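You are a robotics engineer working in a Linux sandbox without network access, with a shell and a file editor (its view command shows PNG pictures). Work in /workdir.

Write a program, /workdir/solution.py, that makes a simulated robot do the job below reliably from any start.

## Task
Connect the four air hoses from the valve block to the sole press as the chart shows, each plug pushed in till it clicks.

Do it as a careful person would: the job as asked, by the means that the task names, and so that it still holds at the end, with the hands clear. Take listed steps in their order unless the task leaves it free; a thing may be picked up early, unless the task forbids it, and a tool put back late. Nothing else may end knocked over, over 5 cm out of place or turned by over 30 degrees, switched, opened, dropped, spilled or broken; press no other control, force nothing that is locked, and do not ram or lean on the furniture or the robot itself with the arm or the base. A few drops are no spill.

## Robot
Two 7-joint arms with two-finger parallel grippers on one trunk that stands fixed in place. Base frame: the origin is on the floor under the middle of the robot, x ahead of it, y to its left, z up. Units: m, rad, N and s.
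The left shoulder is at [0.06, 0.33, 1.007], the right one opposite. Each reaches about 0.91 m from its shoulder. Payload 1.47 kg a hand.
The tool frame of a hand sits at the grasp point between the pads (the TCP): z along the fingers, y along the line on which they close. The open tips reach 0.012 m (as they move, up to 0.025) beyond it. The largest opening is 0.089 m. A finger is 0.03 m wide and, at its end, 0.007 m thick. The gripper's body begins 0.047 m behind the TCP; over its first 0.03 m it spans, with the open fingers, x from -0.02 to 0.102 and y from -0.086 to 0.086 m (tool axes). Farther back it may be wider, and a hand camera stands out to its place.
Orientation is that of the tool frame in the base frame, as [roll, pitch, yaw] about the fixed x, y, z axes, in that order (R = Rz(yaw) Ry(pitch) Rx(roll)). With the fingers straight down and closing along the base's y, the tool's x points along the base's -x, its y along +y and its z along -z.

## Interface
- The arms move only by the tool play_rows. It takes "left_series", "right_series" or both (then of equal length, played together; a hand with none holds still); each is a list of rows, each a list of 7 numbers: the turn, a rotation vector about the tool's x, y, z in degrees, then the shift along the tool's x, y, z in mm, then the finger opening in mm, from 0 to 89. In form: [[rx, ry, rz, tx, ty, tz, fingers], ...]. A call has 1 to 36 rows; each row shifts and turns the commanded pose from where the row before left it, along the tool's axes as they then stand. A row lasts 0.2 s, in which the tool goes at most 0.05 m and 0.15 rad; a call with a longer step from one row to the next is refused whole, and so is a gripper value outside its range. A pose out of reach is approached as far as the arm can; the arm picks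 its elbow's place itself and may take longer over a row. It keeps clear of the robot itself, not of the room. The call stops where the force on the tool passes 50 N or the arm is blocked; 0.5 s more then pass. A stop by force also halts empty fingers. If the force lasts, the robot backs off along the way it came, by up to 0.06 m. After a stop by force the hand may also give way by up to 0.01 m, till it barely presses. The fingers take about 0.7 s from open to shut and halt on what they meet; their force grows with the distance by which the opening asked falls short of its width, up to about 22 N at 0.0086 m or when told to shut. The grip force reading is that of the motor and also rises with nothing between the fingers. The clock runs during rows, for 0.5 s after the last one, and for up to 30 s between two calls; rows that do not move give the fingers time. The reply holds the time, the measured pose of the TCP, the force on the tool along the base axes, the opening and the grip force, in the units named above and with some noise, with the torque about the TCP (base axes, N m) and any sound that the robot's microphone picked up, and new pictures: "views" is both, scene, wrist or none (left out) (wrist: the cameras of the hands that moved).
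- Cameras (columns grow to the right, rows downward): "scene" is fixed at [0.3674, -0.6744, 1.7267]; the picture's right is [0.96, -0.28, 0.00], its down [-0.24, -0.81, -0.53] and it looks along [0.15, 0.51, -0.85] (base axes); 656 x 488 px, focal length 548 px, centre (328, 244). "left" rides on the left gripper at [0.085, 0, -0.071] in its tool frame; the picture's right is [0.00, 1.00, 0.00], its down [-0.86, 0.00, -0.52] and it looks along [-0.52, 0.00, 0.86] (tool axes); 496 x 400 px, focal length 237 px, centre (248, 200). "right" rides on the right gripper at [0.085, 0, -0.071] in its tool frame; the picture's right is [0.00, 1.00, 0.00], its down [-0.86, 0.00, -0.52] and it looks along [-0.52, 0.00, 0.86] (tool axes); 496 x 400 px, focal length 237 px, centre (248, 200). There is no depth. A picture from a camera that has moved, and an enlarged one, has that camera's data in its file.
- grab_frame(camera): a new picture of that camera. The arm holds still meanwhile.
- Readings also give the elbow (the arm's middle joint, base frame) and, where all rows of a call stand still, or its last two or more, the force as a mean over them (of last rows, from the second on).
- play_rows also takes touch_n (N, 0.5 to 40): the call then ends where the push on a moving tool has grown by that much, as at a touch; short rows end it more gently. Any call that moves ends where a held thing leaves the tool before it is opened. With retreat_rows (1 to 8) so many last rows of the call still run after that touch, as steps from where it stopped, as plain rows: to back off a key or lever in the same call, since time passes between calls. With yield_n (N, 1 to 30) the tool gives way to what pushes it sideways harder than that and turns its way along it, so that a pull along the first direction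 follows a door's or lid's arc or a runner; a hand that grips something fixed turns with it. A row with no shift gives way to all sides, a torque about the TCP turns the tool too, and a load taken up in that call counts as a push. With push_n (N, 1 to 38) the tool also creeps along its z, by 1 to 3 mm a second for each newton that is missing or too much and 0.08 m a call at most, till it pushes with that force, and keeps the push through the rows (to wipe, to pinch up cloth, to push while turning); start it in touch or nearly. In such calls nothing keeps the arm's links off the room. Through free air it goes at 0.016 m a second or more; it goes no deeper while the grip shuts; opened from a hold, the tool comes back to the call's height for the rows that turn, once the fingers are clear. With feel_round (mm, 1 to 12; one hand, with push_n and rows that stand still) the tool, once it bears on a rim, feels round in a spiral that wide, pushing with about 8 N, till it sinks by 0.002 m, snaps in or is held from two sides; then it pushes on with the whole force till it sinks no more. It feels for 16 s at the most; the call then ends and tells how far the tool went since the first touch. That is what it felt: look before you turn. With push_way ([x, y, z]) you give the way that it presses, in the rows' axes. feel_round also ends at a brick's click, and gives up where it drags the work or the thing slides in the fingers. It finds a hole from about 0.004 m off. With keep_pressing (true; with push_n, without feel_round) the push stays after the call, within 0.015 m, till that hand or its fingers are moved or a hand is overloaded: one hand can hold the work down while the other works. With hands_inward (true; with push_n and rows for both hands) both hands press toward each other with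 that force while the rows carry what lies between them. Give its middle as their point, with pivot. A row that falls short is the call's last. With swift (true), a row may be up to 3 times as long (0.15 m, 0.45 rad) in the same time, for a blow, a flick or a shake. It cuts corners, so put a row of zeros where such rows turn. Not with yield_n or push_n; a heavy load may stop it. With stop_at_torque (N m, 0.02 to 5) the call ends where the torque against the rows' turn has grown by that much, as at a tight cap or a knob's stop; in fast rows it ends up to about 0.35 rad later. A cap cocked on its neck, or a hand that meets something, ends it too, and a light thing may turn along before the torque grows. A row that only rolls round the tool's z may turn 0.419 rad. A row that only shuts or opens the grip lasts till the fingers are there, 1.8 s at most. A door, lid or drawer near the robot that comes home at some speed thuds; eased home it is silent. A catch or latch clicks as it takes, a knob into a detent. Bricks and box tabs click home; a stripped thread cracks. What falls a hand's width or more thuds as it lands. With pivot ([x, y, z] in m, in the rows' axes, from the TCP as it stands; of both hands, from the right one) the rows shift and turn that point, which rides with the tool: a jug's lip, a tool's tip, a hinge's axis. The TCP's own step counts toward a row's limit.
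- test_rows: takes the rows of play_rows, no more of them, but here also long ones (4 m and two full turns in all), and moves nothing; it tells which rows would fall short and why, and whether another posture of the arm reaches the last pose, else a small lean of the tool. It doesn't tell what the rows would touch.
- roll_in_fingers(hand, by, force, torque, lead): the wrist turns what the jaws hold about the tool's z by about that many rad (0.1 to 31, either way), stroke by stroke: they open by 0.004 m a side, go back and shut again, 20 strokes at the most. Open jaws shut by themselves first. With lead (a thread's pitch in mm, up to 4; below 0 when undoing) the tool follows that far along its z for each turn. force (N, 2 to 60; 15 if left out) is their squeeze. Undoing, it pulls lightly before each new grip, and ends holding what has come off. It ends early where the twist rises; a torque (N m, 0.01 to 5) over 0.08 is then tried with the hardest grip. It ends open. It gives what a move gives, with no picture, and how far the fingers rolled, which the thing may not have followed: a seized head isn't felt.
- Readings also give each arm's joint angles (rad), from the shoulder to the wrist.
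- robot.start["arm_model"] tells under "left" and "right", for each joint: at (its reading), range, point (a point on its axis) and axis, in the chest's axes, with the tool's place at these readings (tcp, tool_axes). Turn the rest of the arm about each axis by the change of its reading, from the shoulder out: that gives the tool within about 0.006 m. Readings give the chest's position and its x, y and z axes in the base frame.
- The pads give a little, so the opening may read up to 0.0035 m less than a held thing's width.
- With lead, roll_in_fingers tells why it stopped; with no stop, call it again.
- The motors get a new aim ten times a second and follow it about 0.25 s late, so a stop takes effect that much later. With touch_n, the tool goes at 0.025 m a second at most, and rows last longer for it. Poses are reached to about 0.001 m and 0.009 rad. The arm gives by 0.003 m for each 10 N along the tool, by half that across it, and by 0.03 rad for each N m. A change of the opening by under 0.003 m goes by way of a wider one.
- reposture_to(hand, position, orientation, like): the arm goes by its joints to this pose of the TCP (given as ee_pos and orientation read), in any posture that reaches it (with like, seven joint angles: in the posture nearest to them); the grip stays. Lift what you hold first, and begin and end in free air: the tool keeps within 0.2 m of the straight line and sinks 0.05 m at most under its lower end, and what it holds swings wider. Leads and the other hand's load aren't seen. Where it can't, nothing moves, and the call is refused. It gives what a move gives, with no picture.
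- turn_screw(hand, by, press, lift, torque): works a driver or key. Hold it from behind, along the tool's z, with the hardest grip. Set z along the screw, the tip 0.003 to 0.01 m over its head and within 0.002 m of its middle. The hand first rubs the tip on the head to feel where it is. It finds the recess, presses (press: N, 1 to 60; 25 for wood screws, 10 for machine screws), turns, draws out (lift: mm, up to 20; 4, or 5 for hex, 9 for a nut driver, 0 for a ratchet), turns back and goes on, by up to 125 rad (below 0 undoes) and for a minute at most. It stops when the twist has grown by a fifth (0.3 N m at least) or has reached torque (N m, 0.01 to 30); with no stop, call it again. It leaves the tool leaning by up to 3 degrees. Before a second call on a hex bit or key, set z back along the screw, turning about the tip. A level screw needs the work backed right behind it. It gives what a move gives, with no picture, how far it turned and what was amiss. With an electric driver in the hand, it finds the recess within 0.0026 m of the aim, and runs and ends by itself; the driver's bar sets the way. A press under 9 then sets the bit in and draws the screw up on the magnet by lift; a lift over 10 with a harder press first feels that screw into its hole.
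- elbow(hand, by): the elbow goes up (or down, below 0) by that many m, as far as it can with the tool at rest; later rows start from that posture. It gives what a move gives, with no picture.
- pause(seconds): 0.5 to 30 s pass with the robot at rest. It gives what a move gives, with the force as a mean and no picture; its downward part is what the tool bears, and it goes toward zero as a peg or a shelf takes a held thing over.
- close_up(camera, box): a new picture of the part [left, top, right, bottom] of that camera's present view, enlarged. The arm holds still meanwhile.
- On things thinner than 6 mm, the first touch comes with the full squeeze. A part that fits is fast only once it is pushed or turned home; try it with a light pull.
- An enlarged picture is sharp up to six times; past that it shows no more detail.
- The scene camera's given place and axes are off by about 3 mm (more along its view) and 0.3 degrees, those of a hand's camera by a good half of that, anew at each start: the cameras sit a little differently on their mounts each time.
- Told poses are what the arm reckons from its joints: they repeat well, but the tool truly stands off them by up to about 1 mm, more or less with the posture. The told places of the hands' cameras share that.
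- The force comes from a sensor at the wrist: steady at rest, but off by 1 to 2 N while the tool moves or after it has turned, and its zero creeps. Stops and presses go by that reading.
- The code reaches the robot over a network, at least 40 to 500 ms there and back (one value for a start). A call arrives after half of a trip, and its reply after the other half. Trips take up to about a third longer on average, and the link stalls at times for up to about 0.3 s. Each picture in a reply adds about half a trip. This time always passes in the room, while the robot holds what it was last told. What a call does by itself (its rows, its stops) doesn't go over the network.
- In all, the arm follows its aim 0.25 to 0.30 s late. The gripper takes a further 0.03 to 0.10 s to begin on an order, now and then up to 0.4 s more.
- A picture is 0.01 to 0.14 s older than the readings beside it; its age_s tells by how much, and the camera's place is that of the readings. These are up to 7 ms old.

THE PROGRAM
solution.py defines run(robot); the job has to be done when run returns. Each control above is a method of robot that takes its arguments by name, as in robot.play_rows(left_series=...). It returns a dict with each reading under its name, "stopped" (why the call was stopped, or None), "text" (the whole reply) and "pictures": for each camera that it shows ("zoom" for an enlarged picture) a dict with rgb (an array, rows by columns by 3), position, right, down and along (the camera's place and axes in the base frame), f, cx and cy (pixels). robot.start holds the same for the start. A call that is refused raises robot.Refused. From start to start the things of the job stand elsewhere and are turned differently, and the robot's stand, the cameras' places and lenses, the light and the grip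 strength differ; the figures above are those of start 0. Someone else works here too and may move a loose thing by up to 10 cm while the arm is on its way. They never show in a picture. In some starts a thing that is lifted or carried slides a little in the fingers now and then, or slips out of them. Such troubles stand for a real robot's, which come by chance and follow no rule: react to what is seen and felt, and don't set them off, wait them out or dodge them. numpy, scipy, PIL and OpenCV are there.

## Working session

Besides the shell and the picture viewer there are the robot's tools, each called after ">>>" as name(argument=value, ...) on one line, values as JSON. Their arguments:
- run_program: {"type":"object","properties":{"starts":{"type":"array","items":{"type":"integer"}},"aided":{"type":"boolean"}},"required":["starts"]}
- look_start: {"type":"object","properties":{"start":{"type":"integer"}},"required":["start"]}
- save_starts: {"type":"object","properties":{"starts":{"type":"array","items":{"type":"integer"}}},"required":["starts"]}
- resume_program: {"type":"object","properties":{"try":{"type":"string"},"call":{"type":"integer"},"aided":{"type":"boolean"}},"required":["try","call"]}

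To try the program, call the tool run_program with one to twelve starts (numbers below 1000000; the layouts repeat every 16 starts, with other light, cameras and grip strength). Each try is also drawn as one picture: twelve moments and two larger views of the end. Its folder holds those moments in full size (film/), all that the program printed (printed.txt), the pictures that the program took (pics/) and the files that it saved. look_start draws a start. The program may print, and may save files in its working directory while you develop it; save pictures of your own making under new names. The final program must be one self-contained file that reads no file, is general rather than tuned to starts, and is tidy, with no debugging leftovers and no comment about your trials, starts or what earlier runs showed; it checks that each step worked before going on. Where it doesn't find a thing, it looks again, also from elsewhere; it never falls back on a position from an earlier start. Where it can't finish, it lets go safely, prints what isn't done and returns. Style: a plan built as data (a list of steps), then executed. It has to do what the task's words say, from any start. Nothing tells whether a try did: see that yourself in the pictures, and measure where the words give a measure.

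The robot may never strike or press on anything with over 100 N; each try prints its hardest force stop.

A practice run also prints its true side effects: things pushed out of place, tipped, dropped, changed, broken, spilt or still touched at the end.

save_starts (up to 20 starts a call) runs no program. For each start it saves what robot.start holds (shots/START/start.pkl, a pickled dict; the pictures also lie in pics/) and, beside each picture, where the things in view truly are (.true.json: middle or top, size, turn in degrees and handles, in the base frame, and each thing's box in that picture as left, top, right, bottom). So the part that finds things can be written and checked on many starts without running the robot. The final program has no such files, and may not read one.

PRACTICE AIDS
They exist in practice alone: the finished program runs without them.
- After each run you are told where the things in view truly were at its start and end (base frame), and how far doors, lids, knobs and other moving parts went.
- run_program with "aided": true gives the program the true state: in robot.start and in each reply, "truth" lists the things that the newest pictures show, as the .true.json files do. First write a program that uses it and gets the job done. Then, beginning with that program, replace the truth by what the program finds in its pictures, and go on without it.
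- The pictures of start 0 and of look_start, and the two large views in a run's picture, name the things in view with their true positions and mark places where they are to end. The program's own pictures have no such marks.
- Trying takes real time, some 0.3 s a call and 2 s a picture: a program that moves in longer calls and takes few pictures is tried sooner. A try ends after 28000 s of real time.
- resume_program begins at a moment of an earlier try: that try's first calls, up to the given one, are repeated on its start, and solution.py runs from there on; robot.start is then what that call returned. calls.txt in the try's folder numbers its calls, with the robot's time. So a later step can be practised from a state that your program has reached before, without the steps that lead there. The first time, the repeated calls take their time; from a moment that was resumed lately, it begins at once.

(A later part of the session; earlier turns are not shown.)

```bash
cd /workdir && cat dev/p2_vision.py
```

```text
# ---------------------------------------------------------------- pictures

# Hue, half its range in degrees, and the least saturation.
TINTS = dict(red=(-3, 14, 0.3), yellow=(52, 11, 0.3), green=(137, 24, 0.3), blue=(224, 15, 0.36),
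             brass=(41, 13, 0.27))


class View:
    """A picture with its camera."""

    def __init__(self, shot, gains=1.0, offset=(0, 0, 0)):
        self.axes = np.column_stack([shot["right"], shot["down"], shot["along"]])
        self.eye = np.asarray(shot["position"]) + self.axes @ offset
        self.focal = shot["f"]
        self.centre = np.array([shot["cx"], shot["cy"]]) - 0.5
        self.rgb = cv2.GaussianBlur((shot["rgb"] * gains).astype(np.float32), (0, 0), 0.7)
        self.hsv = cv2.cvtColor(self.rgb, cv2.COLOR_RGB2HSV)
        self.bright = np.ascontiguousarray(self.hsv[..., 2])
        self.size = np.array(self.bright.shape[::-1])
        self.tints = {}

    def project(self, points):
        local = (points - self.eye) @ self.axes
        return self.centre + self.focal * local[..., :2] / np.maximum(local[..., 2:], 1e-3)

    def shows(self, points, border=0):
        pixels = self.project(points)
        return np.all((pixels >= border) & (pixels <= self.size - 1 - border), axis=-1)

    def ray(self, pixels):
        flat = (np.asarray(pixels) - self.centre) / self.focal
        return unit(flat @ self.axes[:, :2].T + self.axes[:, 2])

    def on_level(self, pixels, level):
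        ray = self.ray(pixels)
        return self.eye + ray * (level - self.eye[2]) / np.minimum(ray[..., 2:], -1e-3)

    def grain(self, point):
        """The size of a pixel at that point."""
        return (point - self.eye) @ self.axes[:, 2] / self.focal

    def tint(self, name):
        """How strongly each pixel has this colour."""
        if name not in self.tints:
            hue, spread, least = TINTS[name]
            off = np.abs((self.hsv[..., 0] - hue + 180) % 360 - 180)
            saturation = self.hsv[..., 1]
            self.tints[name] = (saturation * self.bright * np.clip((spread - off) / 4 + 0.5, 0, 1)
                                * np.clip(2 * saturation / least - 0.8, 0, 1))
        return self.tints[name]

    def mask(self, name):
        tint = self.tint(name)
        nearby = cv2.dilate(tint, np.ones((5, 5)))
        vivid = self.hsv[..., 1] > TINTS[name][2]
        return ((tint > np.maximum(14, 0.35 * nearby)) & vivid).astype(np.uint8)

    def read(self, image, points):
        return sample(image, self.project(points))


def sample(image, pixels):
    grid = np.asarray(pixels, np.float32)
    flat = grid.reshape(-1, grid.shape[-2], 2)
    return cv2.remap(np.asarray(image, np.float32), flat, None, cv2.INTER_LINEAR,
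                     borderMode=cv2.BORDER_REPLICATE).reshape(grid.shape[:-1] + image.shape[2:])


def blobs(mask, least=1):
    """The pixels (column, row) of each connected part of a mask."""
    count, labels, stats, _ = cv2.connectedComponentsWithStats(mask.astype(np.uint8))
    found = []
    for label in range(1, count):
        left, top, width, height, area = stats[label]
        if area >= least:
            part = labels[top:top + height, left:left + width] == label
            found.append(np.argwhere(part)[:, ::-1] + (left, top))
    return found


def grey_gains(rgb):
    """The channel gains that take a camera's colour cast off the grey things that it sees."""
    pixels = rgb.reshape(-1, 3)[::5].astype(float)
    gains = np.ones(3)
    for tolerance in (0.25, 0.12):
        even = pixels * gains
        grey = (np.ptp(even, axis=1) < tolerance * even.max(1)) & (np.abs(even.max(1) - 155) < 85)
        if grey.any():
            gains = 1 / np.median(pixels[grey] / pixels[grey].mean(1, keepdims=True), axis=0)
    return gains


def mount_offset(views):
    """How far a hand's camera sits from its told place, judged by the open fingertips."""
    bright = np.max([view.bright for view in views], axis=0)
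    view, fine, corners = views[0], 8, []
    for side in (-1, 1):
        tip = OPEN_TIPS_MIDDLE + (side * OPEN_TIPS_SPAN / 2, 0, 0)
        first = view.centre + view.focal * tip[:2] / tip[2] + (-side * 30, -14)
        rows, columns = np.mgrid[:44 * fine, :60 * fine] / fine
        patch = sample(bright, first + np.dstack([side * columns, rows]))
        patch -= np.percentile(patch, 8)
        behind = cv2.dilate(patch, np.ones((6 * fine + 1,) * 2))
        finger = max(blobs(patch < np.maximum(25, 0.4 * behind)), key=len)
        outer = np.zeros(len(patch))
        np.maximum.at(outer, finger[:, 1], finger[:, 0])
        top = np.argmax(np.bincount(finger[:, 1]) > 6 * fine)
        flank = np.arange(top + 3 * fine, min(top + 17 * fine, len(patch)))
        if top == 0 or len(flank) < 8 * fine:
            return None
        low, corner, high = np.percentile(outer[flank] - FINGER_SLANT * (flank - top), (20, 50, 80))
        if high - low > 0.8 * fine:
            return None
        corners.append(first + np.array([side * corner, top]) / fine)
    depth = OPEN_TIPS_SPAN * view.focal / (corners[1][0] - corners[0][0])
    middle = (np.mean(corners, axis=0) - view.centre) / view.focal
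    return OPEN_TIPS_MIDDLE - depth * np.r_[middle, 1] if abs(corners[0][1] - corners[1][1]) < 2.5 else None


# ---------------------------------------------------------------- finding the fixtures

def spot_fixture(view, fixture, bench):
    """The rough pose of a fixture from the pattern of its brass sockets, or None."""
    pattern = np.array(list(fixture["ports"].values()))
    level = bench + pattern[0, 2] - SOCKET_HEIGHT / 2
    spots = []
    for blob in blobs(cv2.morphologyEx(view.mask("brass"), cv2.MORPH_CLOSE, np.ones((2, 2))), 6):
        spot = view.on_level(blob.mean(0), level)
        if 0.009 < (np.ptp(blob, axis=0).max() + 1) * view.grain(spot) < 0.045:
            spots.append(spot)
    best, least = None, 0.008
    span = pattern[-1] - pattern[0]
    for first, last in itertools.permutations(spots, 2):
        yaw = wrap(heading(last - first) - heading(span))
        if abs(length(last - first) - length(span)) > 0.015 or abs(yaw) > np.pi / 3:
            continue
        axes = turn(yaw * UP)
        pose = Pose((first + last - axes @ (pattern[0] + pattern[-1])) / 2, axes)
        miss = length(placed(pose, pattern)[:, None] - spots).min(1).max()
        if miss < least:
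            best, least = Pose(np.r_[pose.place[:2], bench], axes), miss
    return best


def socket_mouth(view, near, reach):
    """The pixel of the socket's hole nearest to a point, and how clearly it shows (up to 1)."""
    cell = 0.0005
    half = int((reach + 0.01) / cell)
    rows, columns = np.mgrid[-half:half + 1, -half:half + 1] * cell
    grid = near + np.dstack([rows, columns, 0 * rows])
    brass = view.read(view.tint("brass"), grid)
    brass /= np.maximum(cv2.dilate(brass, np.ones((15, 15))), 30)
    radius = np.hypot(*np.mgrid[-18:19, -18:19]) * cell
    face, hole = (radius > 0.005) & (radius < 0.008), radius < 0.003
    inside = cv2.filter2D(brass, -1, hole / hole.sum())
    angle = np.arctan2(*np.mgrid[-18:19, -18:19])
    sectors = [face & (np.cos(angle - k * np.pi / 3) > 0.8) for k in range(6)]
    around = np.array([cv2.filter2D(brass, -1, sector / sector.sum()) for sector in sectors])
    score = cv2.GaussianBlur((around.min(0) + around.mean(0)) / 2 - inside, (0, 0), 1)
    best = np.unravel_index(score.argmax(), score.shape)
    return view.project(grid[best]), score[best]


def measure_fixture(view, fixture, rough):
    """The pose of a fixture, with the bench's height, from the holes of its sockets, or None."""
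    pattern = np.array(list(fixture["ports"].values()))
    mouths = [socket_mouth(view, port, 0.018) for port in placed(rough, pattern)]
    seen = [score > 0.3 for _, score in mouths]
    if sum(seen) < 3:
        return None
    pixels = np.array([pixel for pixel, _ in mouths])[seen]

    def pose(x):
        return Pose(rough.place + x[:3], turn(x[3] * UP) @ rough.axes)

    fit = least_squares(lambda x: (view.project(placed(pose(x), pattern[seen])) - pixels).ravel(),
                        np.zeros(4))
    return pose(fit.x) if np.abs(fit.fun).max() * view.grain(rough.place) < 0.0015 else None


# ---------------------------------------------------------------- reading the chart

def print_pattern(ink):
    """Lettering cut to its outline and scaled, so that two can be compared by a dot product."""
    left, top, width, height = cv2.boundingRect(ink.astype(np.uint8))
    if width < 3 or height < 3:
        return np.zeros(32 * 96)
    cut = ink[top:top + height, left:left + width].astype(np.float32)
    cut = cv2.GaussianBlur(cut, (0, 0), height / 12, borderType=cv2.BORDER_CONSTANT)
    cut = cv2.resize(cut, (96, 32), interpolation=cv2.INTER_AREA).ravel()
    return unit(cut - cut.mean())


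def read_labels(cells, words):
    """Which of the words stands in each black cell, or None where that isn't plain."""
    seen, known = [], []
    for cell in cells:
        dark = cell < np.mean(np.percentile(cell, (5, 95)))
        parts = blobs(dark, 50)
        if not parts:
            return None
        box = np.zeros(cell.shape, np.uint8)
        cv2.fillConvexPoly(box, cv2.convexHull(max(parts, key=len).astype(np.int32)), 1)
        seen.append(print_pattern(cv2.erode(box, np.ones((7, 7)), borderValue=0) & ~dark))
    for word in words:
        sheet = np.zeros((120, 500), np.uint8)
        cv2.putText(sheet, word, (20, 95), cv2.FONT_HERSHEY_SIMPLEX, 3, 1, 11)
        known.append(print_pattern(sheet))
    likeness = np.array(seen) @ np.array(known).T
    ranked = sorted((sum(likeness[row, k] for row, k in enumerate(order)), order)
                    for order in itertools.permutations(range(len(words))))
    (second, _), (best, order) = ranked[-2:]
    plain = min(likeness[row, k] for row, k in enumerate(order)) > 0.5 and best > second + 0.2
    return [words[k] for k in order] if plain else None


def read_chart(view):
    """The chart's rows, one for each valve in turn, as (valve, hose colour, cylinder), or None."""
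    bars = []
    for colour in COLOURS:
        lines = []
        for blob in blobs(view.mask(colour), 80):
            short, long = sorted(cv2.minAreaRect(blob.astype(np.float32))[1])
            if 7 * short < long < 40 * short and len(blob) > 0.7 * (short + 1) * (long + 1):
                middle = blob.mean(0)
                along = np.linalg.svd(blob - middle, full_matrices=False)[2][0]
                along *= np.sign((view.ray(middle - along) - view.ray(middle + along)) @ LEFT)
                lines.append((len(blob), colour, [middle - along * long / 2, middle + along * long / 2]))
        if not lines:
            return None
        bars.append(max(lines, key=lambda line: line[0])[1:])
    across = bars[0][1][1] - bars[0][1][0]
    bars.sort(key=lambda bar: bar[1][0] @ (-across[1], across[0]))
    ends = np.float32([end for _, pair in bars for end in pair])
    square = np.float32([(x, 50 + 80 * row) for row in range(4) for x in (110, 430)])
    warp = cv2.findHomography(ends, square)[0]
    if warp is None or length(cv2.perspectiveTransform(ends[None], warp)[0] - square).max() > 10:
        return None
    rows = np.split(cv2.warpPerspective(view.bright, warp, (660, 320), borderValue=255), 4)
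    cylinders = read_labels([row[:, 430:635] for row in rows], list(SOLE_PRESS["ports"]))
    return cylinders and list(zip(VALVE_BLOCK["ports"], [colour for colour, _ in bars], cylinders))


# ---------------------------------------------------------------- finding plugs

def spot_plugs(view, colour, level):
    """Rough poses of the plugs of one colour, taken to lie flat with their axis at that level."""
    mask = view.mask(colour)
    fine = cv2.resize(mask.astype(np.float32), None, fx=2, fy=2, interpolation=cv2.INTER_CUBIC) > 0.5
    pixels = np.dstack(np.meshgrid(np.arange(view.size[0]), np.arange(view.size[1])))
    grain = cv2.resize(np.minimum(view.grain(view.on_level(pixels, level)), 0.004), None, fx=2, fy=2)
    thickness = cv2.distanceTransform(fine.astype(np.uint8), cv2.DIST_L2, 5) * grain / 2
    angles = np.radians(np.arange(0, 360, 4))
    along = np.array([toward(angle) for angle in angles])
    across = np.cross(UP, along)
    plugs = []
    for core in blobs(thickness > 0.0047, 3):
        centre = view.on_level((core.mean(0) - 0.5) / 2, level)
        if np.ptp(core, axis=0).max() * view.grain(centre) / 2 > 0.032:
            continue

        def mean(image, stations, sides):
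            s, t = np.array(list(itertools.product(stations, sides))).T / 1000
            return view.read(image, centre + along[:, None] * s[:, None] + across[:, None] * t[:, None]).mean(1)

        light = mean(view.bright, (-6, 0, 6), (0,)).mean()
        body = mean(mask, (-10, -6, 6, 10), (-6, 0, 6))
        clear = 1 - mean(mask, (-8, 0, 8), (-12, -10, 10, 12))
        collar = 1 - mean(mask, (18, 21, 24, 27), (-2, 0, 2))
        boot = mean(view.bright < 0.5 * light, (-18, -16, -14), (-2, 0, 2))
        hose = np.max([mean(mask, (-23, -26, -29, -32), (side,)) * (1 - abs(side) / 10)
                       for side in range(-3, 4)], axis=0)
        score = 2 * body + clear + collar + boot + hose
        best = score.argmax()
        if body[best] > 0.7 and clear[best] > 0.5 and hose[best] + boot[best] > 0.6:
            plugs.append((score[best], Pose(centre, axes_from(along[best], UP))))
    return [plug for _, plug in sorted(plugs, key=lambda pair: -pair[0])]


def is_new(plug, known):
    return all(length(plug.place - other.place) > 0.03 for other in known)


def room_beside(view, plug, colours):
    """How far from a plug's axis the nearest hose of these colours lies, where the fingers go."""
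    sides = np.arange(-0.03, 0.0305, 0.001)
    grid = [[(HOSE_RADIUS - FLAT, side, station) for side in sides] for station in (-0.002, 0.003, 0.008)]
    points = placed(Pose(plug.place, axes_from(plug.axes[:, 2], UP)), grid)
    return min([np.abs(sides)[view.read(view.mask(colour), points).mean(0) > 0.3].min(initial=1)
                for colour in colours], default=1)


def trace_hose(views, colour, level):
    """Points in space on a hose: those that have its colour in all the views."""
    masks = []
    for view in views:
        broad = cv2.morphologyEx(view.mask(colour), cv2.MORPH_OPEN, np.ones((25, 25)))
        thin = view.mask(colour) > cv2.dilate(broad, np.ones((15, 15)))
        masks.append(cv2.GaussianBlur(thin.astype(np.float32), (0, 0), 1.5))
    pixels = np.argwhere((masks[0] > 0.5) & (masks[0] > 0.9 * cv2.dilate(masks[0], np.ones((3, 3)))))[:, ::-1]
    if not len(pixels):
        return np.zeros((0, 3))
    pixels = pixels[::1 + len(pixels) // 1500]
    points = np.array([views[0].on_level(pixels, level + rise) for rise in np.arange(-0.03, 0.22, 0.001)])
    agreement = np.prod([view.read(mask, points) * view.shows(points) for view, mask in zip(views[1:], masks[1:])], axis=0)
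    plateau = agreement > 0.9 * agreement.max(0)
    lowest, highest = plateau.argmax(0), len(points) - 1 - plateau[::-1].argmax(0)
    sure = (agreement.max(0) > 0.3) & (highest - lowest < 35)
    return points[(lowest + highest) // 2, np.arange(len(pixels))][sure]


def hose_handles(points, anchor):
    """Poses along a traced hose that point away from the anchor, the farthest along it first."""
    if not len(points):
        return
    apart = length(points[:, None] - points)
    run = dijkstra(np.where(apart < 0.06, apart * (1 + apart / 0.1), 0), indices=length(points - anchor).argmin())
    for station in np.arange(run[np.isfinite(run)].max() - 0.04, 0.1, -0.015):
        middle = np.abs(run - station).argmin()
        near = apart[middle] < 0.015
        spread = points[near] - points[near].mean(0)
        along = unit((run[near] - run[near].mean()) @ spread)
        if np.ptp(spread @ along) > 0.02 and abs(along[2]) < 0.7:
            yield Pose(points[near].mean(0), axes_from(along * (1, 1, 0), UP))


# ---------------------------------------------------------------- fitting shapes to edges

Edges = namedtuple("Edges", "points along inner tinted")


def edge(first, last, inner=None, count=7):
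    """Points on a straight edge; with inner, the colour lies on that point's side of it."""
    first, last = np.asarray(first, float), np.asarray(last, float)
    points = first + np.linspace(0.12, 0.88, count)[:, None] * (last - first)
    return Edges(points, np.tile(unit(last - first), (count, 1)),
                 np.tile(first if inner is None else inner, (count, 1)), np.full(count, inner is not None))


def join(edges):
    return Edges(*(np.concatenate(part) for part in zip(*edges)))


def plug_outline(eye, held=False):
    """The edges of a plug that show from eye, in its own axes; fingers shade a held one's sides."""
    faces = [toward(k * np.pi / 3) for k in range(6)]
    facing = [unit(eye - FLAT * face) @ face > 0 for face in faces]
    edges = []
    for k in range(6):
        before, after = (CORNER * toward((k + side) * np.pi / 3) for side in (-0.5, 0.5))
        if facing[k]:
            for station in (BODY, -BODY):
                edges.append(edge(before + station * UP, after + station * UP, FLAT * faces[k]))
            edges.append(edge(before + COLLAR * UP, after + COLLAR * UP, count=5))
        if facing[k] and facing[(k + 1) % 6]:
            edges.append(edge(after - BODY * UP, after + BODY * UP))
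            edges.append(edge(after + BODY * UP, after + COLLAR * UP, count=5))
        elif (facing[k] or facing[(k + 1) % 6]) and not held:
            edges.append(edge(after - BODY * UP, after + BODY * UP, np.zeros(3), 14))
    if held:
        for side in (-PIN, PIN):
            rim = side * unit(np.cross(UP, eye))
            edges.append(edge(rim + (COLLAR + 0.002) * UP, rim + (TIP - 0.002) * UP))
    return join(edges)


def socket_outline(eye):
    """The edges of a socket's brass that show from eye, from the middle of its top."""
    facing = heading(eye)
    edges = []
    for side in (-1, 1):
        rim = SOCKET_RADIUS * toward(facing + side * np.arccos(min(1, SOCKET_RADIUS / length(eye[:2]))))
        edges.append(edge(rim, rim - 0.013 * UP, -0.006 * UP, 16))
    far = facing + np.pi if eye[2] > 0 else facing
    arcs = [(SOCKET_RADIUS, far + np.linspace(-1.3, 1.3, 24), lambda point: point - 0.002 * UP)]
    if unit(eye)[2] > 0.15:
        arcs.append((RING_RADIUS, np.linspace(0, 2 * np.pi, 24, endpoint=False), lambda point: 2 * point))
    for radius, angles, inner in arcs:
        points = radius * np.array([toward(angle) for angle in angles])
        edges.append(Edges(points, unit(np.cross(UP, points)), inner(points), np.full(len(points), True)))
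    return join(edges)


def trace_edges(view, colour, pose, edges, reach):
    """Search across each edge point: its pixel, the edge's normal, and how sure it is (0 to 1)."""
    pixels = view.project(placed(pose, edges.points))
    along = unit(view.project(placed(pose, edges.points + 1e-4 * edges.along)) - pixels)
    normal = along[:, ::-1] * (1, -1)
    inward = np.sum((view.project(placed(pose, edges.inner)) - pixels) * normal, axis=1) > 0
    normal[inward] *= -1
    span = max(3.0, reach / view.grain(pose.place))
    offsets = np.arange(-np.ceil(span) - 4, np.ceil(span) + 4.1, 0.5)
    lines = pixels[:, None] + offsets[:, None] * normal[:, None]
    rgb = np.mean([sample(view.rgb, lines + k * along[:, None]) for k in range(-3, 4)], axis=0)
    rgb = cv2.blur(rgb, (3, 1))
    hue, saturation, bright = np.moveaxis(cv2.cvtColor(rgb, cv2.COLOR_RGB2HSV), 2, 0)
    off = np.abs((hue - TINTS[colour][0] + 180) % 360 - 180)
    tint = saturation * bright / (bright + 25) * np.clip((40 - off) / 20, 0, 1)
    slope = length(rgb[:, 6:-10] - rgb[:, 10:-6])
    contrast = slope / (bright[:, 8:-8] + 25)
    ends = (tint[:, 16:] < 0.6 * tint[:, :-16]) & (tint[:, :-16] > 0.1)
    sure = np.clip(contrast / 0.08 - 0.3, 0, 1) * np.where(edges.tinted[:, None] & ~ends, 0.2, 1)
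    sure *= (slope >= np.roll(slope, 1, 1)) & (slope > np.roll(slope, -1, 1))
    sure[:, [0, -1]] = 0
    offsets = offsets[8:-8]
    best = np.argmax(sure * np.sqrt(contrast) * np.exp(-(offsets / span) ** 2), axis=1)
    index = np.arange(len(best))
    low, top, high = (slope[index, best + k] for k in (-1, 0, 1))
    shift = offsets[best] + 0.25 * np.clip((high - low) / np.maximum(2 * top - low - high, 1e-9), -1, 1)
    return pixels + shift[:, None] * normal, normal, sure[index, best] * view.shows(placed(pose, edges.points), 5)


def fit_shape(views, colour, outline, guess, doubt, reaches):
    """Fit a shape's pose to its edges in the views.

    doubt is how far guess may be off along and about its own axes. Returns the pose and the
    share of the outline that the last view bears out.
    """
    doubt, x = np.asarray(doubt), np.zeros(6)

    def pose(x):
        return compose(guess, Pose(x[:3] * doubt[:3], turn(x[3:] * doubt[3:])))

    def misses(x, view, edges, pixels, normal, _):
        return np.sum((view.project(placed(pose(x), edges.points)) - pixels) * normal, axis=1)

    for reach in reaches:
        traces = []
        for view in views:
            edges = outline(placed(inverse(pose(x)), view.eye))
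            pixels, normal, sure = trace_edges(view, colour, pose(x), edges, reach)
            traces.append((view, edges, pixels, normal, sure * (edges.tinted | (reach < 0.002))))
        used = np.concatenate([trace[-1] for trace in traces])
        slack = max(0.6, 0.15 * reach / views[-1].grain(guess.place))
        for _ in range(5):
            miss, *moved = (np.concatenate([misses(x + step, *trace) for trace in traces])
                            for step in 1e-3 * np.eye(7, 6, -1))
            slopes = (np.array(moved) - miss) * 1e3
            weighted = slopes * used / (1 + (miss / slack) ** 2)
            x = x - np.linalg.solve(weighted @ slopes.T + np.eye(6), weighted @ miss + x)
    borne_out = traces[-1][-1] * np.exp(-(misses(x, *traces[-1]) / 1.5) ** 2)
    return pose(x), 0.6 * borne_out[edges.tinted].mean() + 0.4 * borne_out.mean()


def fit_plug(view, colour, guess, held=False):
    """The exact pose of a plug near guess, however it has rolled, tipped or slid, or None."""
    doubt = (0.004, 0.0015, 0.004, 0.05, 0.2, 0.2) if held else (0.02, 0.008, 0.008, 0.2, 0.2, 0.2)
    best, most = None, 0.6
    for slide, tip, roll in itertools.product((0, 0.007, -0.007), (0, 0.5, -0.5), (0, 0.35, -0.35)):
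        start = compose(guess, Pose(slide * UP, turn(tip * LEFT) @ turn(roll * UP)))
        plug, support = fit_shape([view], colour, lambda eye: plug_outline(eye, held), start, doubt,
                                  (0.005, 0.003, 0.0015, 0.0008))
        if support > most:
            best, most = plug, support
        if most > 0.82:
            break
    return best
```

```bash
cd /workdir && cat dev/p3_arm.py dev/p4_cell.py
```

```text
# ---------------------------------------------------------------- the arms

MOST_ROWS = 36


class Arm:
    """One arm: its kinematics, its moves and its camera."""

    def __init__(self, robot, name):
        self.robot, self.name, self.reply = robot, name, robot.start
        model = robot.start["arm_model"][name]
        chest = Pose(np.array(robot.start["chest position"]), np.array(robot.start["chest axes"]).T)
        tool_x, _, tool_z = np.array(model["tool_axes"]) @ chest.axes.T
        self.model_joints = np.array(model["at"])
        self.model_tool = Pose(placed(chest, model["tcp"]), axes_from(tool_z, tool_x))
        self.pivots = placed(chest, model["point"])
        self.hinges = unit(np.array(model["axis"]) @ chest.axes.T)
        self.low, self.high = np.array(model["range"]).T
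        self.shoulder = self.pivots[0]
        self.aim, self.opening, self.heard = self.pose, WIDE_OPEN, ""
        self.first_shot = robot.start["pictures"][name]
        self.gains, self.offset = grey_gains(self.first_shot["rgb"]), np.zeros(3)

    def reading(self, what):
        return np.array(self.reply[f"{self.name}_{what}"], float)

    @property
    def pose(self):
        return Pose(self.reading("ee_pos"), Rotation.from_euler("xyz", self.reading("orientation")).as_matrix())

    @property
    def joints(self):
        return self.reading("joint angles")

    @property
    def force(self):
        return self.reading("mean force" if f"{self.name}_mean force" in self.reply else "ft_force")

    @property
    def holding(self):
        return self.opening == 0 and self.reading("grip_width") > 2 * FLAT - 0.003

    @property
    def empty(self):
        return self.reading("grip_width") < 0.001

    # Kinematics.

    def forward(self, joints):
        """The tool's pose at these joint angles, with each joint's point and axis."""
        axes, shift = np.eye(3), np.zeros(3)
        pivots, hinges = np.empty((7, 3)), np.empty((7, 3))
        for k, change in enumerate(joints - self.model_joints):
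            pivots[k], hinges[k] = axes @ self.pivots[k] + shift, axes @ self.hinges[k]
            axes = axes @ turn(change * self.hinges[k])
            shift = pivots[k] - axes @ self.pivots[k]
        return compose(Pose(shift, axes), self.model_tool), pivots, hinges

    def solve(self, goal, joints, rounds=40):
        """The joint angles nearest to the given ones that reach goal, or None."""
        for _ in range(rounds):
            pose, pivots, hinges = self.forward(joints)
            miss = np.r_[goal.place - pose.place, 0.3 * turn_vector(goal.axes @ pose.axes.T)]
            if miss @ miss < 1e-6:
                return joints
            slopes = np.hstack([np.cross(hinges, pose.place - pivots), 0.3 * hinges])
            step = slopes @ np.linalg.solve(slopes.T @ slopes + (1e-4 + 0.1 * miss @ miss) * np.eye(6), miss)
            joints = np.clip(joints + step / max(1, np.abs(step).max() / 0.4), self.low + 0.05, self.high - 0.05)
        return None

    def strain(self, joints):
        """How awkward a posture is: joints near their ends, the elbow straight or swung out."""
        spare = np.minimum(joints - self.low, self.high - joints)
        return (np.sum(np.maximum(0, 1 - spare / 0.4) ** 2) * 3 + max(0, 1.2 - joints[3]) ** 2 * 4
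                + (np.sin(joints[1]) * np.sin(joints[2])) ** 2 + 0.05 * joints[2] ** 2)

    def follow(self, joints, poses):
        """The joint angles at each of the poses, or None where the arm can't go smoothly."""
        track = [joints]
        for pose in poses:
            track.append(self.solve(pose, track[-1], 10))
            if track[-1] is None or np.abs(track[-1] - track[-2]).max() > 0.7:
                return None
        return track[1:]

    def postures(self, goal):
        """The different postures with the elbow up that reach goal, easiest first."""
        wrist = goal.place - 0.25 * goal.axes[:, 2] - self.shoulder
        found = []
        for forearm, bend in ((0, 1.3), (-1.6, 1.3), (1.6, 1.3), (0, -0.6)):
            seed = np.array([heading(wrist) * self.hinges[0, 2], 0.3, 0, 1.8, forearm, bend, 0])
            tool, _, hinges = self.forward(seed)
            seed[6] = wrap(turn_vector(goal.axes @ tool.axes.T) @ hinges[6])
            for roll in (seed[6], -2.6 * np.sign(seed[6])):
                joints = self.solve(goal, np.r_[seed[:6], roll])
                if joints is not None and all(np.abs(joints - other)[4:].max() > 0.8 for other in found):
                    found.append(joints)
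        return sorted(found, key=self.strain)

    # Moves.

    def rows(self, poses):
        steps = [compose(inverse(a), b) for a, b in zip([self.aim] + poses, poses)]
        rows = [np.r_[np.degrees(turn_vector(step.axes)), 1000 * step.place, 1000 * self.opening] for step in steps]
        return {f"{self.name}_series": np.array(rows).tolist()}

    def reaches(self, poses):
        some = poses[::-1][::1 + len(poses) // MOST_ROWS][::-1]
        try:
            return "fall short" not in self.robot.test_rows(**self.rows(some))["text"]
        except self.robot.Refused:
            return False

    def move(self, *goals, step=0.025, swing=0.1, still=0, touch=None):
        """Go straight through the goals; with touch, tells whether a touch of that force ended it."""
        poses = subdivide(self.aim, goals, step, swing) + [goals[-1]] * still
        options = {"touch_n": touch} if touch else {}
        for first in range(0, len(poses), MOST_ROWS):
            part = poses[first:first + MOST_ROWS]
            self.reply = self.robot.play_rows(**self.rows(part), **options)
            self.aim = part[-1]
            self.heard += self.reply.get("heard") or ""
            if self.reply["stopped"] or "out of reach" in self.reply["text"]:
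                self.aim = self.pose
                if touch and self.reply["stopped"]:
                    return True
                raise Setback(self.reply["stopped"] or f"the {self.name} hand fell short")
        return False

    def settle(self, goal):
        """Go to goal in free air, and make up for what the joints leave short."""
        self.move(goal, step=0.015, still=1)
        for _ in range(2):
            miss = goal.place - self.pose.place
            if length(miss) > 0.0005:
                self.move(Pose(self.aim.place + miss, goal.axes @ self.pose.axes.T @ self.aim.axes), still=1)

    def grip(self, opening):
        self.opening = opening
        self.move(self.aim, still=2)

    def reposture(self, joints):
        """Go to this posture by the joints; tells whether the robot found a way."""
        goal = self.forward(joints)[0]
        try:
            self.reply = self.robot.reposture_to(
                hand=self.name, position=goal.place.tolist(), like=joints.tolist(),
                orientation=Rotation.from_matrix(goal.axes).as_euler("xyz").tolist())
        except self.robot.Refused:
            return False
        self.aim = self.pose
        if self.reply["stopped"]:
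            raise Setback(self.reply["stopped"])
        return True

    # The camera.

    def look(self, target=None, span=None):
        """A new picture; with target, an enlarged one that is about span wide at that point."""
        if target is None:
            return View(self.robot.grab_frame(camera=self.name)["pictures"][self.name], self.gains, self.offset)
        shot = self.first_shot
        size = np.array(shot["rgb"].shape[1::-1])
        local = (placed(inverse(self.pose), target) - CAMERA_PLACE) @ CAMERA_AXES
        scale = shot["f"] / max(local[2], 0.05)
        half = size / 2 * np.clip(span * scale / size[0], 1 / 6, 1)
        middle = np.clip((shot["cx"], shot["cy"]) + scale * local[:2], half, size - half)
        reply = self.robot.close_up(camera=self.name, box=np.r_[middle - half, middle + half].tolist())
        return View(reply["pictures"]["zoom"], self.gains, self.offset)


# ---------------------------------------------------------------- the work place

LEANS = np.radians((45, 53, 38))        # of the fingers against the plug's axis
GRIP_STATION = 0.003                    # where along the plug the fingers' corner passes its axis
GRIP_DEPTH = 0.006                      # and by how much
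DEEPEST_GRIP = 0.0095
SHALLOW_GRIP = 0.0035                   # stays above a hose that lies beside the plug
GRIP_OPENING = 0.024
FINGER_ROOM = GRIP_OPENING / 2 + FINGER_THICK
FINGER_CORNER = np.array([-FINGER_HALF, 0, FINGER_END])
PIN_LENGTH = TIP - COLLAR
ARCH_LOSS = 0.1                         # of a hose's reach, as it rises from an upright plug
STRIP = -0.19                           # the free strip before the fixtures, from the press's middle
STAGING, LOOKOUT, LIFT, HOVER = 0.26, 0.13, 0.07, 0.05      # heights over a grasp or a seat

# The hand behind the fingers as balls (x, y, z, radius) in tool axes.
HAND_BALLS = np.array(
    [(0, side * y, z, r) for side in (-1, 1) for y, z, r in ((25, -25, 17), (42, -48, 22), (22, -70, 28))]
    + [(0, 0, -100, 44), (0, 0, -138, 48), (0, 0, -178, 42), (0, 0, -220, 48), (0, 0, -265, 55),
       (-47, 0, -100, 27), (92, 0, -82, 21), (68, 0, -100, 12), (48, 0, -116, 12)]) / 1000

Route = namedtuple("Route", "cost arm joints lean side poses")


def grasp_for(plug, lean, depth=GRIP_DEPTH):
    """The tool pose that takes a lying plug, leaning back over its hose (below 0: over its pin)."""
    lying = axes_from(np.sign(lean) * plug.axes[:, 2], UP)
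    axes = lying @ turn(-abs(lean) * LEFT)
    station = np.interp(abs(lean), (max(LEANS), np.pi / 2), (GRIP_STATION, -FINGER_HALF))
    return Pose(plug.place + lying @ (-depth, 0, station) - axes @ FINGER_CORNER, axes)


def held_at(lean, depth):
    """The pose in the hand of a plug that is taken so."""
    plug = Pose(np.zeros(3), axes_from(AHEAD, UP))
    return compose(inverse(grasp_for(plug, lean, depth)), plug)


def seat_for(socket, held, side):
    """The tool pose, with the hand toward the heading side, at which a held plug is home."""
    axes = axes_from(-UP, toward(side)) @ axes_from(held.axes[:, 2], -UP).T
    return Pose(socket - axes @ placed(held, COLLAR * UP), axes)


def in_pads(held):
    """A plug's pose in the hand once the pads have squeezed it into their middle."""
    return Pose(held.place * (1, 0, 1), axes_from(held.axes[:, 2] * (1, 0, 1), held.axes[:, 0]))


def grip_depth(held):
    """How far the fingers' corner reaches past a held plug's axis."""
    return (held.place - FINGER_CORNER) @ axes_from(held.axes[:, 2], -UP)[:, 0]


def carry_path(start, end, yaw, arch, via=()):
    """The poses from start to end, turning by yaw about the vertical and passing arch over the end."""
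    corners = np.array([start.place, *via, end.place])[:, :2]
    run = np.r_[0, np.cumsum(length(np.diff(corners, axis=0)))]
    count = 2 + int(max(run[-1] / 0.025, np.hypot(yaw, np.pi / 2) / 0.09))
    unturned = Pose(end.place, turn(-yaw * UP) @ end.axes)
    top = max(start.place[2], end.place[2] + arch)
    poses = []
    for part in np.linspace(0, 1, count):
        place = [np.interp(part * run[-1], run, column) for column in corners.T]
        height = np.interp(part, (0, 0.25, 0.85, 1), (start.place[2], top, top, end.place[2]))
        poses.append(Pose(np.r_[place, height], turn(part * yaw * UP) @ between(start, unturned, part).axes))
    return poses


class Bench:
    """The fixtures, what is plugged into them, and the ways of a hand among them."""

    def __init__(self, valves, press):
        self.level = (valves.place[2] + press.place[2]) / 2
        self.fixtures = [(VALVE_BLOCK, valves), (SOLE_PRESS, press)]
        self.ports = {name: placed(pose, port) for fixture, pose in self.fixtures
                      for name, port in fixture["ports"].items()}
        self.plugged = {}           # port: colour
        self.strip = compose(press, Pose(np.array([STRIP, 0.17, FLAT]), np.eye(3)))

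    def gap(self, points):
        """The distance of points from the fixtures with their sockets and seated plugs."""
        gaps = []
        for fixture, pose in self.fixtures:
            boxes = list(fixture["boxes"])
            for name, (x, y, z) in fixture["ports"].items():
                boxes.append((x - 0.008, x + 0.008, y - 0.008, y + 0.008, z + (COLLAR - BOOT) * (name in self.plugged)))
            x0, x1, y0, y1, top = np.array(boxes).T
            x, y, z = np.moveaxis(placed(inverse(pose), points)[..., None], -2, 0)
            outside = np.maximum(0, [np.maximum(x0 - x, x - x1), np.maximum(y0 - y, y - y1), z - top])
            gaps.append(np.linalg.norm(outside, axis=0).min(-1))
        return np.minimum(*gaps)

    def hose_gap(self, points):
        """The distance of points from where the connected hoses roughly hang."""
        line = [np.zeros((1, 3))]
        for first, last in itertools.combinations(self.plugged, 2):
            if self.plugged[first] == self.plugged[last]:
                line += [np.linspace(self.ports[first], self.ports[last], 25) + rise * UP for rise in (0.04, 0.07)]
        return length(points[..., None, :] - np.concatenate(line)).min(-1)

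    def hand_gaps(self, poses):
        """At each pose, how far the hand's body is from anything solid, and from the hoses."""
        balls = np.array([placed(pose, HAND_BALLS[:, :3]) for pose in poses])
        solid = np.minimum(self.gap(balls), balls[..., 2] - self.level)
        return (solid - HAND_BALLS[:, 3]).min(1), (self.hose_gap(balls) - HAND_BALLS[:, 3]).min(1)

    def finger_gap(self, poses, opening):
        skin = [(x, side * (opening / 2 + thick), z) for x in np.linspace(-FINGER_HALF, FINGER_HALF, 5)
                for z in (FINGER_END, 0.017, 0.01, -0.005, -0.02) for side in (-1, 1)
                for thick in (0, FINGER_THICK if z > 0.01 else 0.013)]
        return self.gap(np.array([placed(pose, skin) for pose in poses])).min()

    def arm_gap(self, arm, track):
        """How near the hand and the forearm come to anything solid in these postures."""
        poses, pivots, _ = zip(*(arm.forward(joints) for joints in track))
        forearm = np.array([np.linspace(points[3], points[5], 7) for points in pivots])
        return min(self.hand_gaps(poses)[0].min(), np.minimum(self.gap(forearm), forearm[..., 2] - self.level).min() - 0.065)

    def can_grasp(self, grasp):
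        way = [shifted(grasp, rise * UP) for rise in (0.004, 0.015, 0.04, 0.08)]
        return self.finger_gap(way, GRIP_OPENING) > 0.001 and self.hand_gaps(way)[0].min() > 0.003

    def can_seat(self, seat, held):
        """Whether a plug held so can be pushed home: enough of it in the pads, and room for the hand."""
        return grip_depth(held) > 0.002 and self.finger_gap([seat], 2 * CORNER + 0.002) > 0 and self.hand_gaps([seat])[0][0] > 0

    def is_loose(self, tail):
        return all(length(tail - self.ports[name]) > 0.001 for name in self.plugged)

    def detour(self, start, socket, tail):
        """Where to draw a hose first, so that its loose tail isn't dragged in among the fixtures."""
        span, via = length(tail - start), []
        dragged = socket + (span - ARCH_LOSS) * unit(tail - socket)
        if self.is_loose(tail) and self.gap(np.r_[dragged[:2], tail[2]]) < 0.07:
            first, last = placed(inverse(self.strip), [start, tail])[:, 1]
            for distance in np.arange(0.02, 0.42, 0.01):
                if length(tail - socket) < span - 0.7 * ARCH_LOSS:
                    return via
                via = [placed(self.strip, (-0.02, first + distance * np.sign(first - last), 0))]
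                tail = via[0] + min(span, length(tail - via[0])) * unit(tail - via[0])
        return []

    def carries(self, grasp, held, port, tail):
        """The free ways (cost, side, poses) from a grasp to over a port, best first.

        tail is where the hose leads; the hand stays on the other side of the plug.
        """
        socket, start = self.ports[port], shifted(grasp, LIFT * UP)
        via = self.detour(grasp.place, socket, tail)
        pointing = heading(grasp.axes @ held.axes[:, 2])
        found = []
        for side in np.radians(np.arange(90, 271, 10)):
            seat = seat_for(socket, held, side)
            solid, soft = self.hand_gaps([seat, shifted(seat, 0.04 * UP), shifted(seat, -0.06 * seat.axes[:, 2])])
            if solid.min() < 0.004:
                continue
            apart = abs(wrap(heading(tail - socket) - side))
            cost = (0.3 * abs(wrap(side - np.pi)) + 3 * max(0, 1.9 - apart) ** 2
                    + 100 * max(0, 0.015 - solid.min()) + 40 * max(0, 0.02 - soft.min()))
            for yaw in wrap(side - pointing) + 2 * np.pi * np.array([-1, 0, 1]):
                ways = []
                for arch in (0.01, 0.05, 0.09) if abs(yaw) < 4 else ():
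                    poses = carry_path(start, shifted(seat, HOVER * UP), yaw, arch, via)
                    pins = np.array([placed(compose(pose, held), TIP * UP) for pose in poses])
                    solid_way, soft_way = self.hand_gaps(poses)
                    bearing = np.unwrap([heading(tail - pin) for pin in pins]) - np.linspace(pointing, pointing + yaw, len(pins))
                    if solid_way.min() > 0.012 and self.gap(pins).min() > 0.025:
                        brush = min(soft_way.min(), self.hose_gap(pins[:-3]).min() - 0.02)
                        ways.append((cost + 0.2 * abs(yaw) + 5 * arch + 40 * max(0, 0.015 - brush)
                                     + 4 * max(0, 0.8 - np.abs(wrap(bearing[len(pins) // 3:])).min()), side, poses))
                found += sorted(ways, key=lambda way: way[0])[:1]
        return sorted(found, key=lambda way: way[0])

    def routes(self, arm, joints, lean, carries):
        """The carries that this arm can make from this posture, best first."""
        approach = carries and arm.follow(joints, subdivide(arm.forward(joints)[0], [shifted(carries[0][2][0], -LIFT * UP)], 0.04))
        found = []
        for cost, side, poses in carries if approach else ():
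            if found and cost > min(route.cost for route in found) + 0.5:
                break
            track = arm.follow(approach[-1], poses + [shifted(poses[-1], -(HOVER + 0.01) * UP)])
            if track and self.arm_gap(arm, track[-2::-4]) > 0.01:
                strain = max(map(arm.strain, approach + track)) + arm.strain(track[-1])
                jerk = np.abs(np.diff(approach + track[1:-1], axis=0)).max()
                found.append(Route(cost + strain + 3 * jerk, arm, joints, lean, side, poses))
        return sorted(found, key=lambda route: route.cost)

    def best_routes(self, arms, plug, port, tail):
        """The best route for each hand, lean and posture that can take this plug to the port."""
        found = []
        for rank, lean in enumerate(LEANS):
            grasp = grasp_for(plug, lean)
            carries = self.can_grasp(grasp) and self.carries(grasp, compose(inverse(grasp), plug), port, tail)
            for arm in arms if carries else ():
                for joints in arm.postures(shifted(grasp, STAGING * UP)):
                    found += [route._replace(cost=route.cost + rank) for route in self.routes(arm, joints, lean, carries)[:1]]
            if found and min(route.cost for route in found) < 5:
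                break
        return sorted(found, key=lambda route: route.cost)


    def rests(self, plug, tail, lead, clutter):
        """Poses on the free strip for a plug, about lead away from its tail, the best first."""
        spots = placed(self.strip, list(itertools.product((0.02, 0, -0.02, -0.04), np.arange(-0.5, 0.51, 0.03), (0,))))
        beyond = length(spots - tail) - max(length(plug.place - tail), length(lead))
        cost = (0.5 * length(spots - plug.place) + np.abs(beyond + 0.02) + 10 * np.maximum(0, beyond) * (not self.is_loose(tail))
                + 10 * np.maximum(0, 0.045 - length(spots[:, None] - clutter).min(1, initial=1))
                + 2 * np.maximum(0, 0.07 - self.gap(spots)) + 0.3 * ((spots - tail) @ lead < 0))
        return [Pose(spot, axes_from((spot - tail) * (0.4, 1, 0), UP)) for spot in spots[cost.argsort()[:3]]]

    def removals(self, arms, plug, rests):
        """The routes that lift an awkward plug from any side to over one of the rests, best first."""
        found = []
        for lean in np.radians((88, -88, 70, -70, 50, -50)):
            grasp = grasp_for(plug, lean)
            staging, start = shifted(grasp, STAGING * UP), shifted(grasp, LIFT * UP)
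            brush = 40 * max(0, 0.02 - self.hand_gaps([grasp, start])[1].min())
            ways = []
            for rest in rests if self.can_grasp(grasp) else ():
                end, yaw = shifted(grasp_for(rest, lean), LIFT * UP), wrap(heading(rest.axes[:, 2]) - heading(plug.axes[:, 2]))
                paths = [carry_path(start, end, yaw, arch) for arch in (0, 0.05, 0.1)]
                ways += [poses for poses in paths if self.finger_gap(poses[1:], GRIP_OPENING) > 0.015][:1]
            for arm in arms if ways else ():
                for joints, (rank, poses) in itertools.product(arm.postures(staging), enumerate(ways)):
                    track = arm.follow(joints, subdivide(staging, [grasp], 0.04) + poses + [shifted(poses[-1], -LIFT * UP)])
                    if track and self.arm_gap(arm, track[::3]) > 0:
                        cost = max(map(arm.strain, track)) + brush + 0.3 * rank - abs(lean)
                        found.append(Route(cost, arm, joints, lean, None, poses))
        return sorted(found, key=lambda route: route.cost)
```

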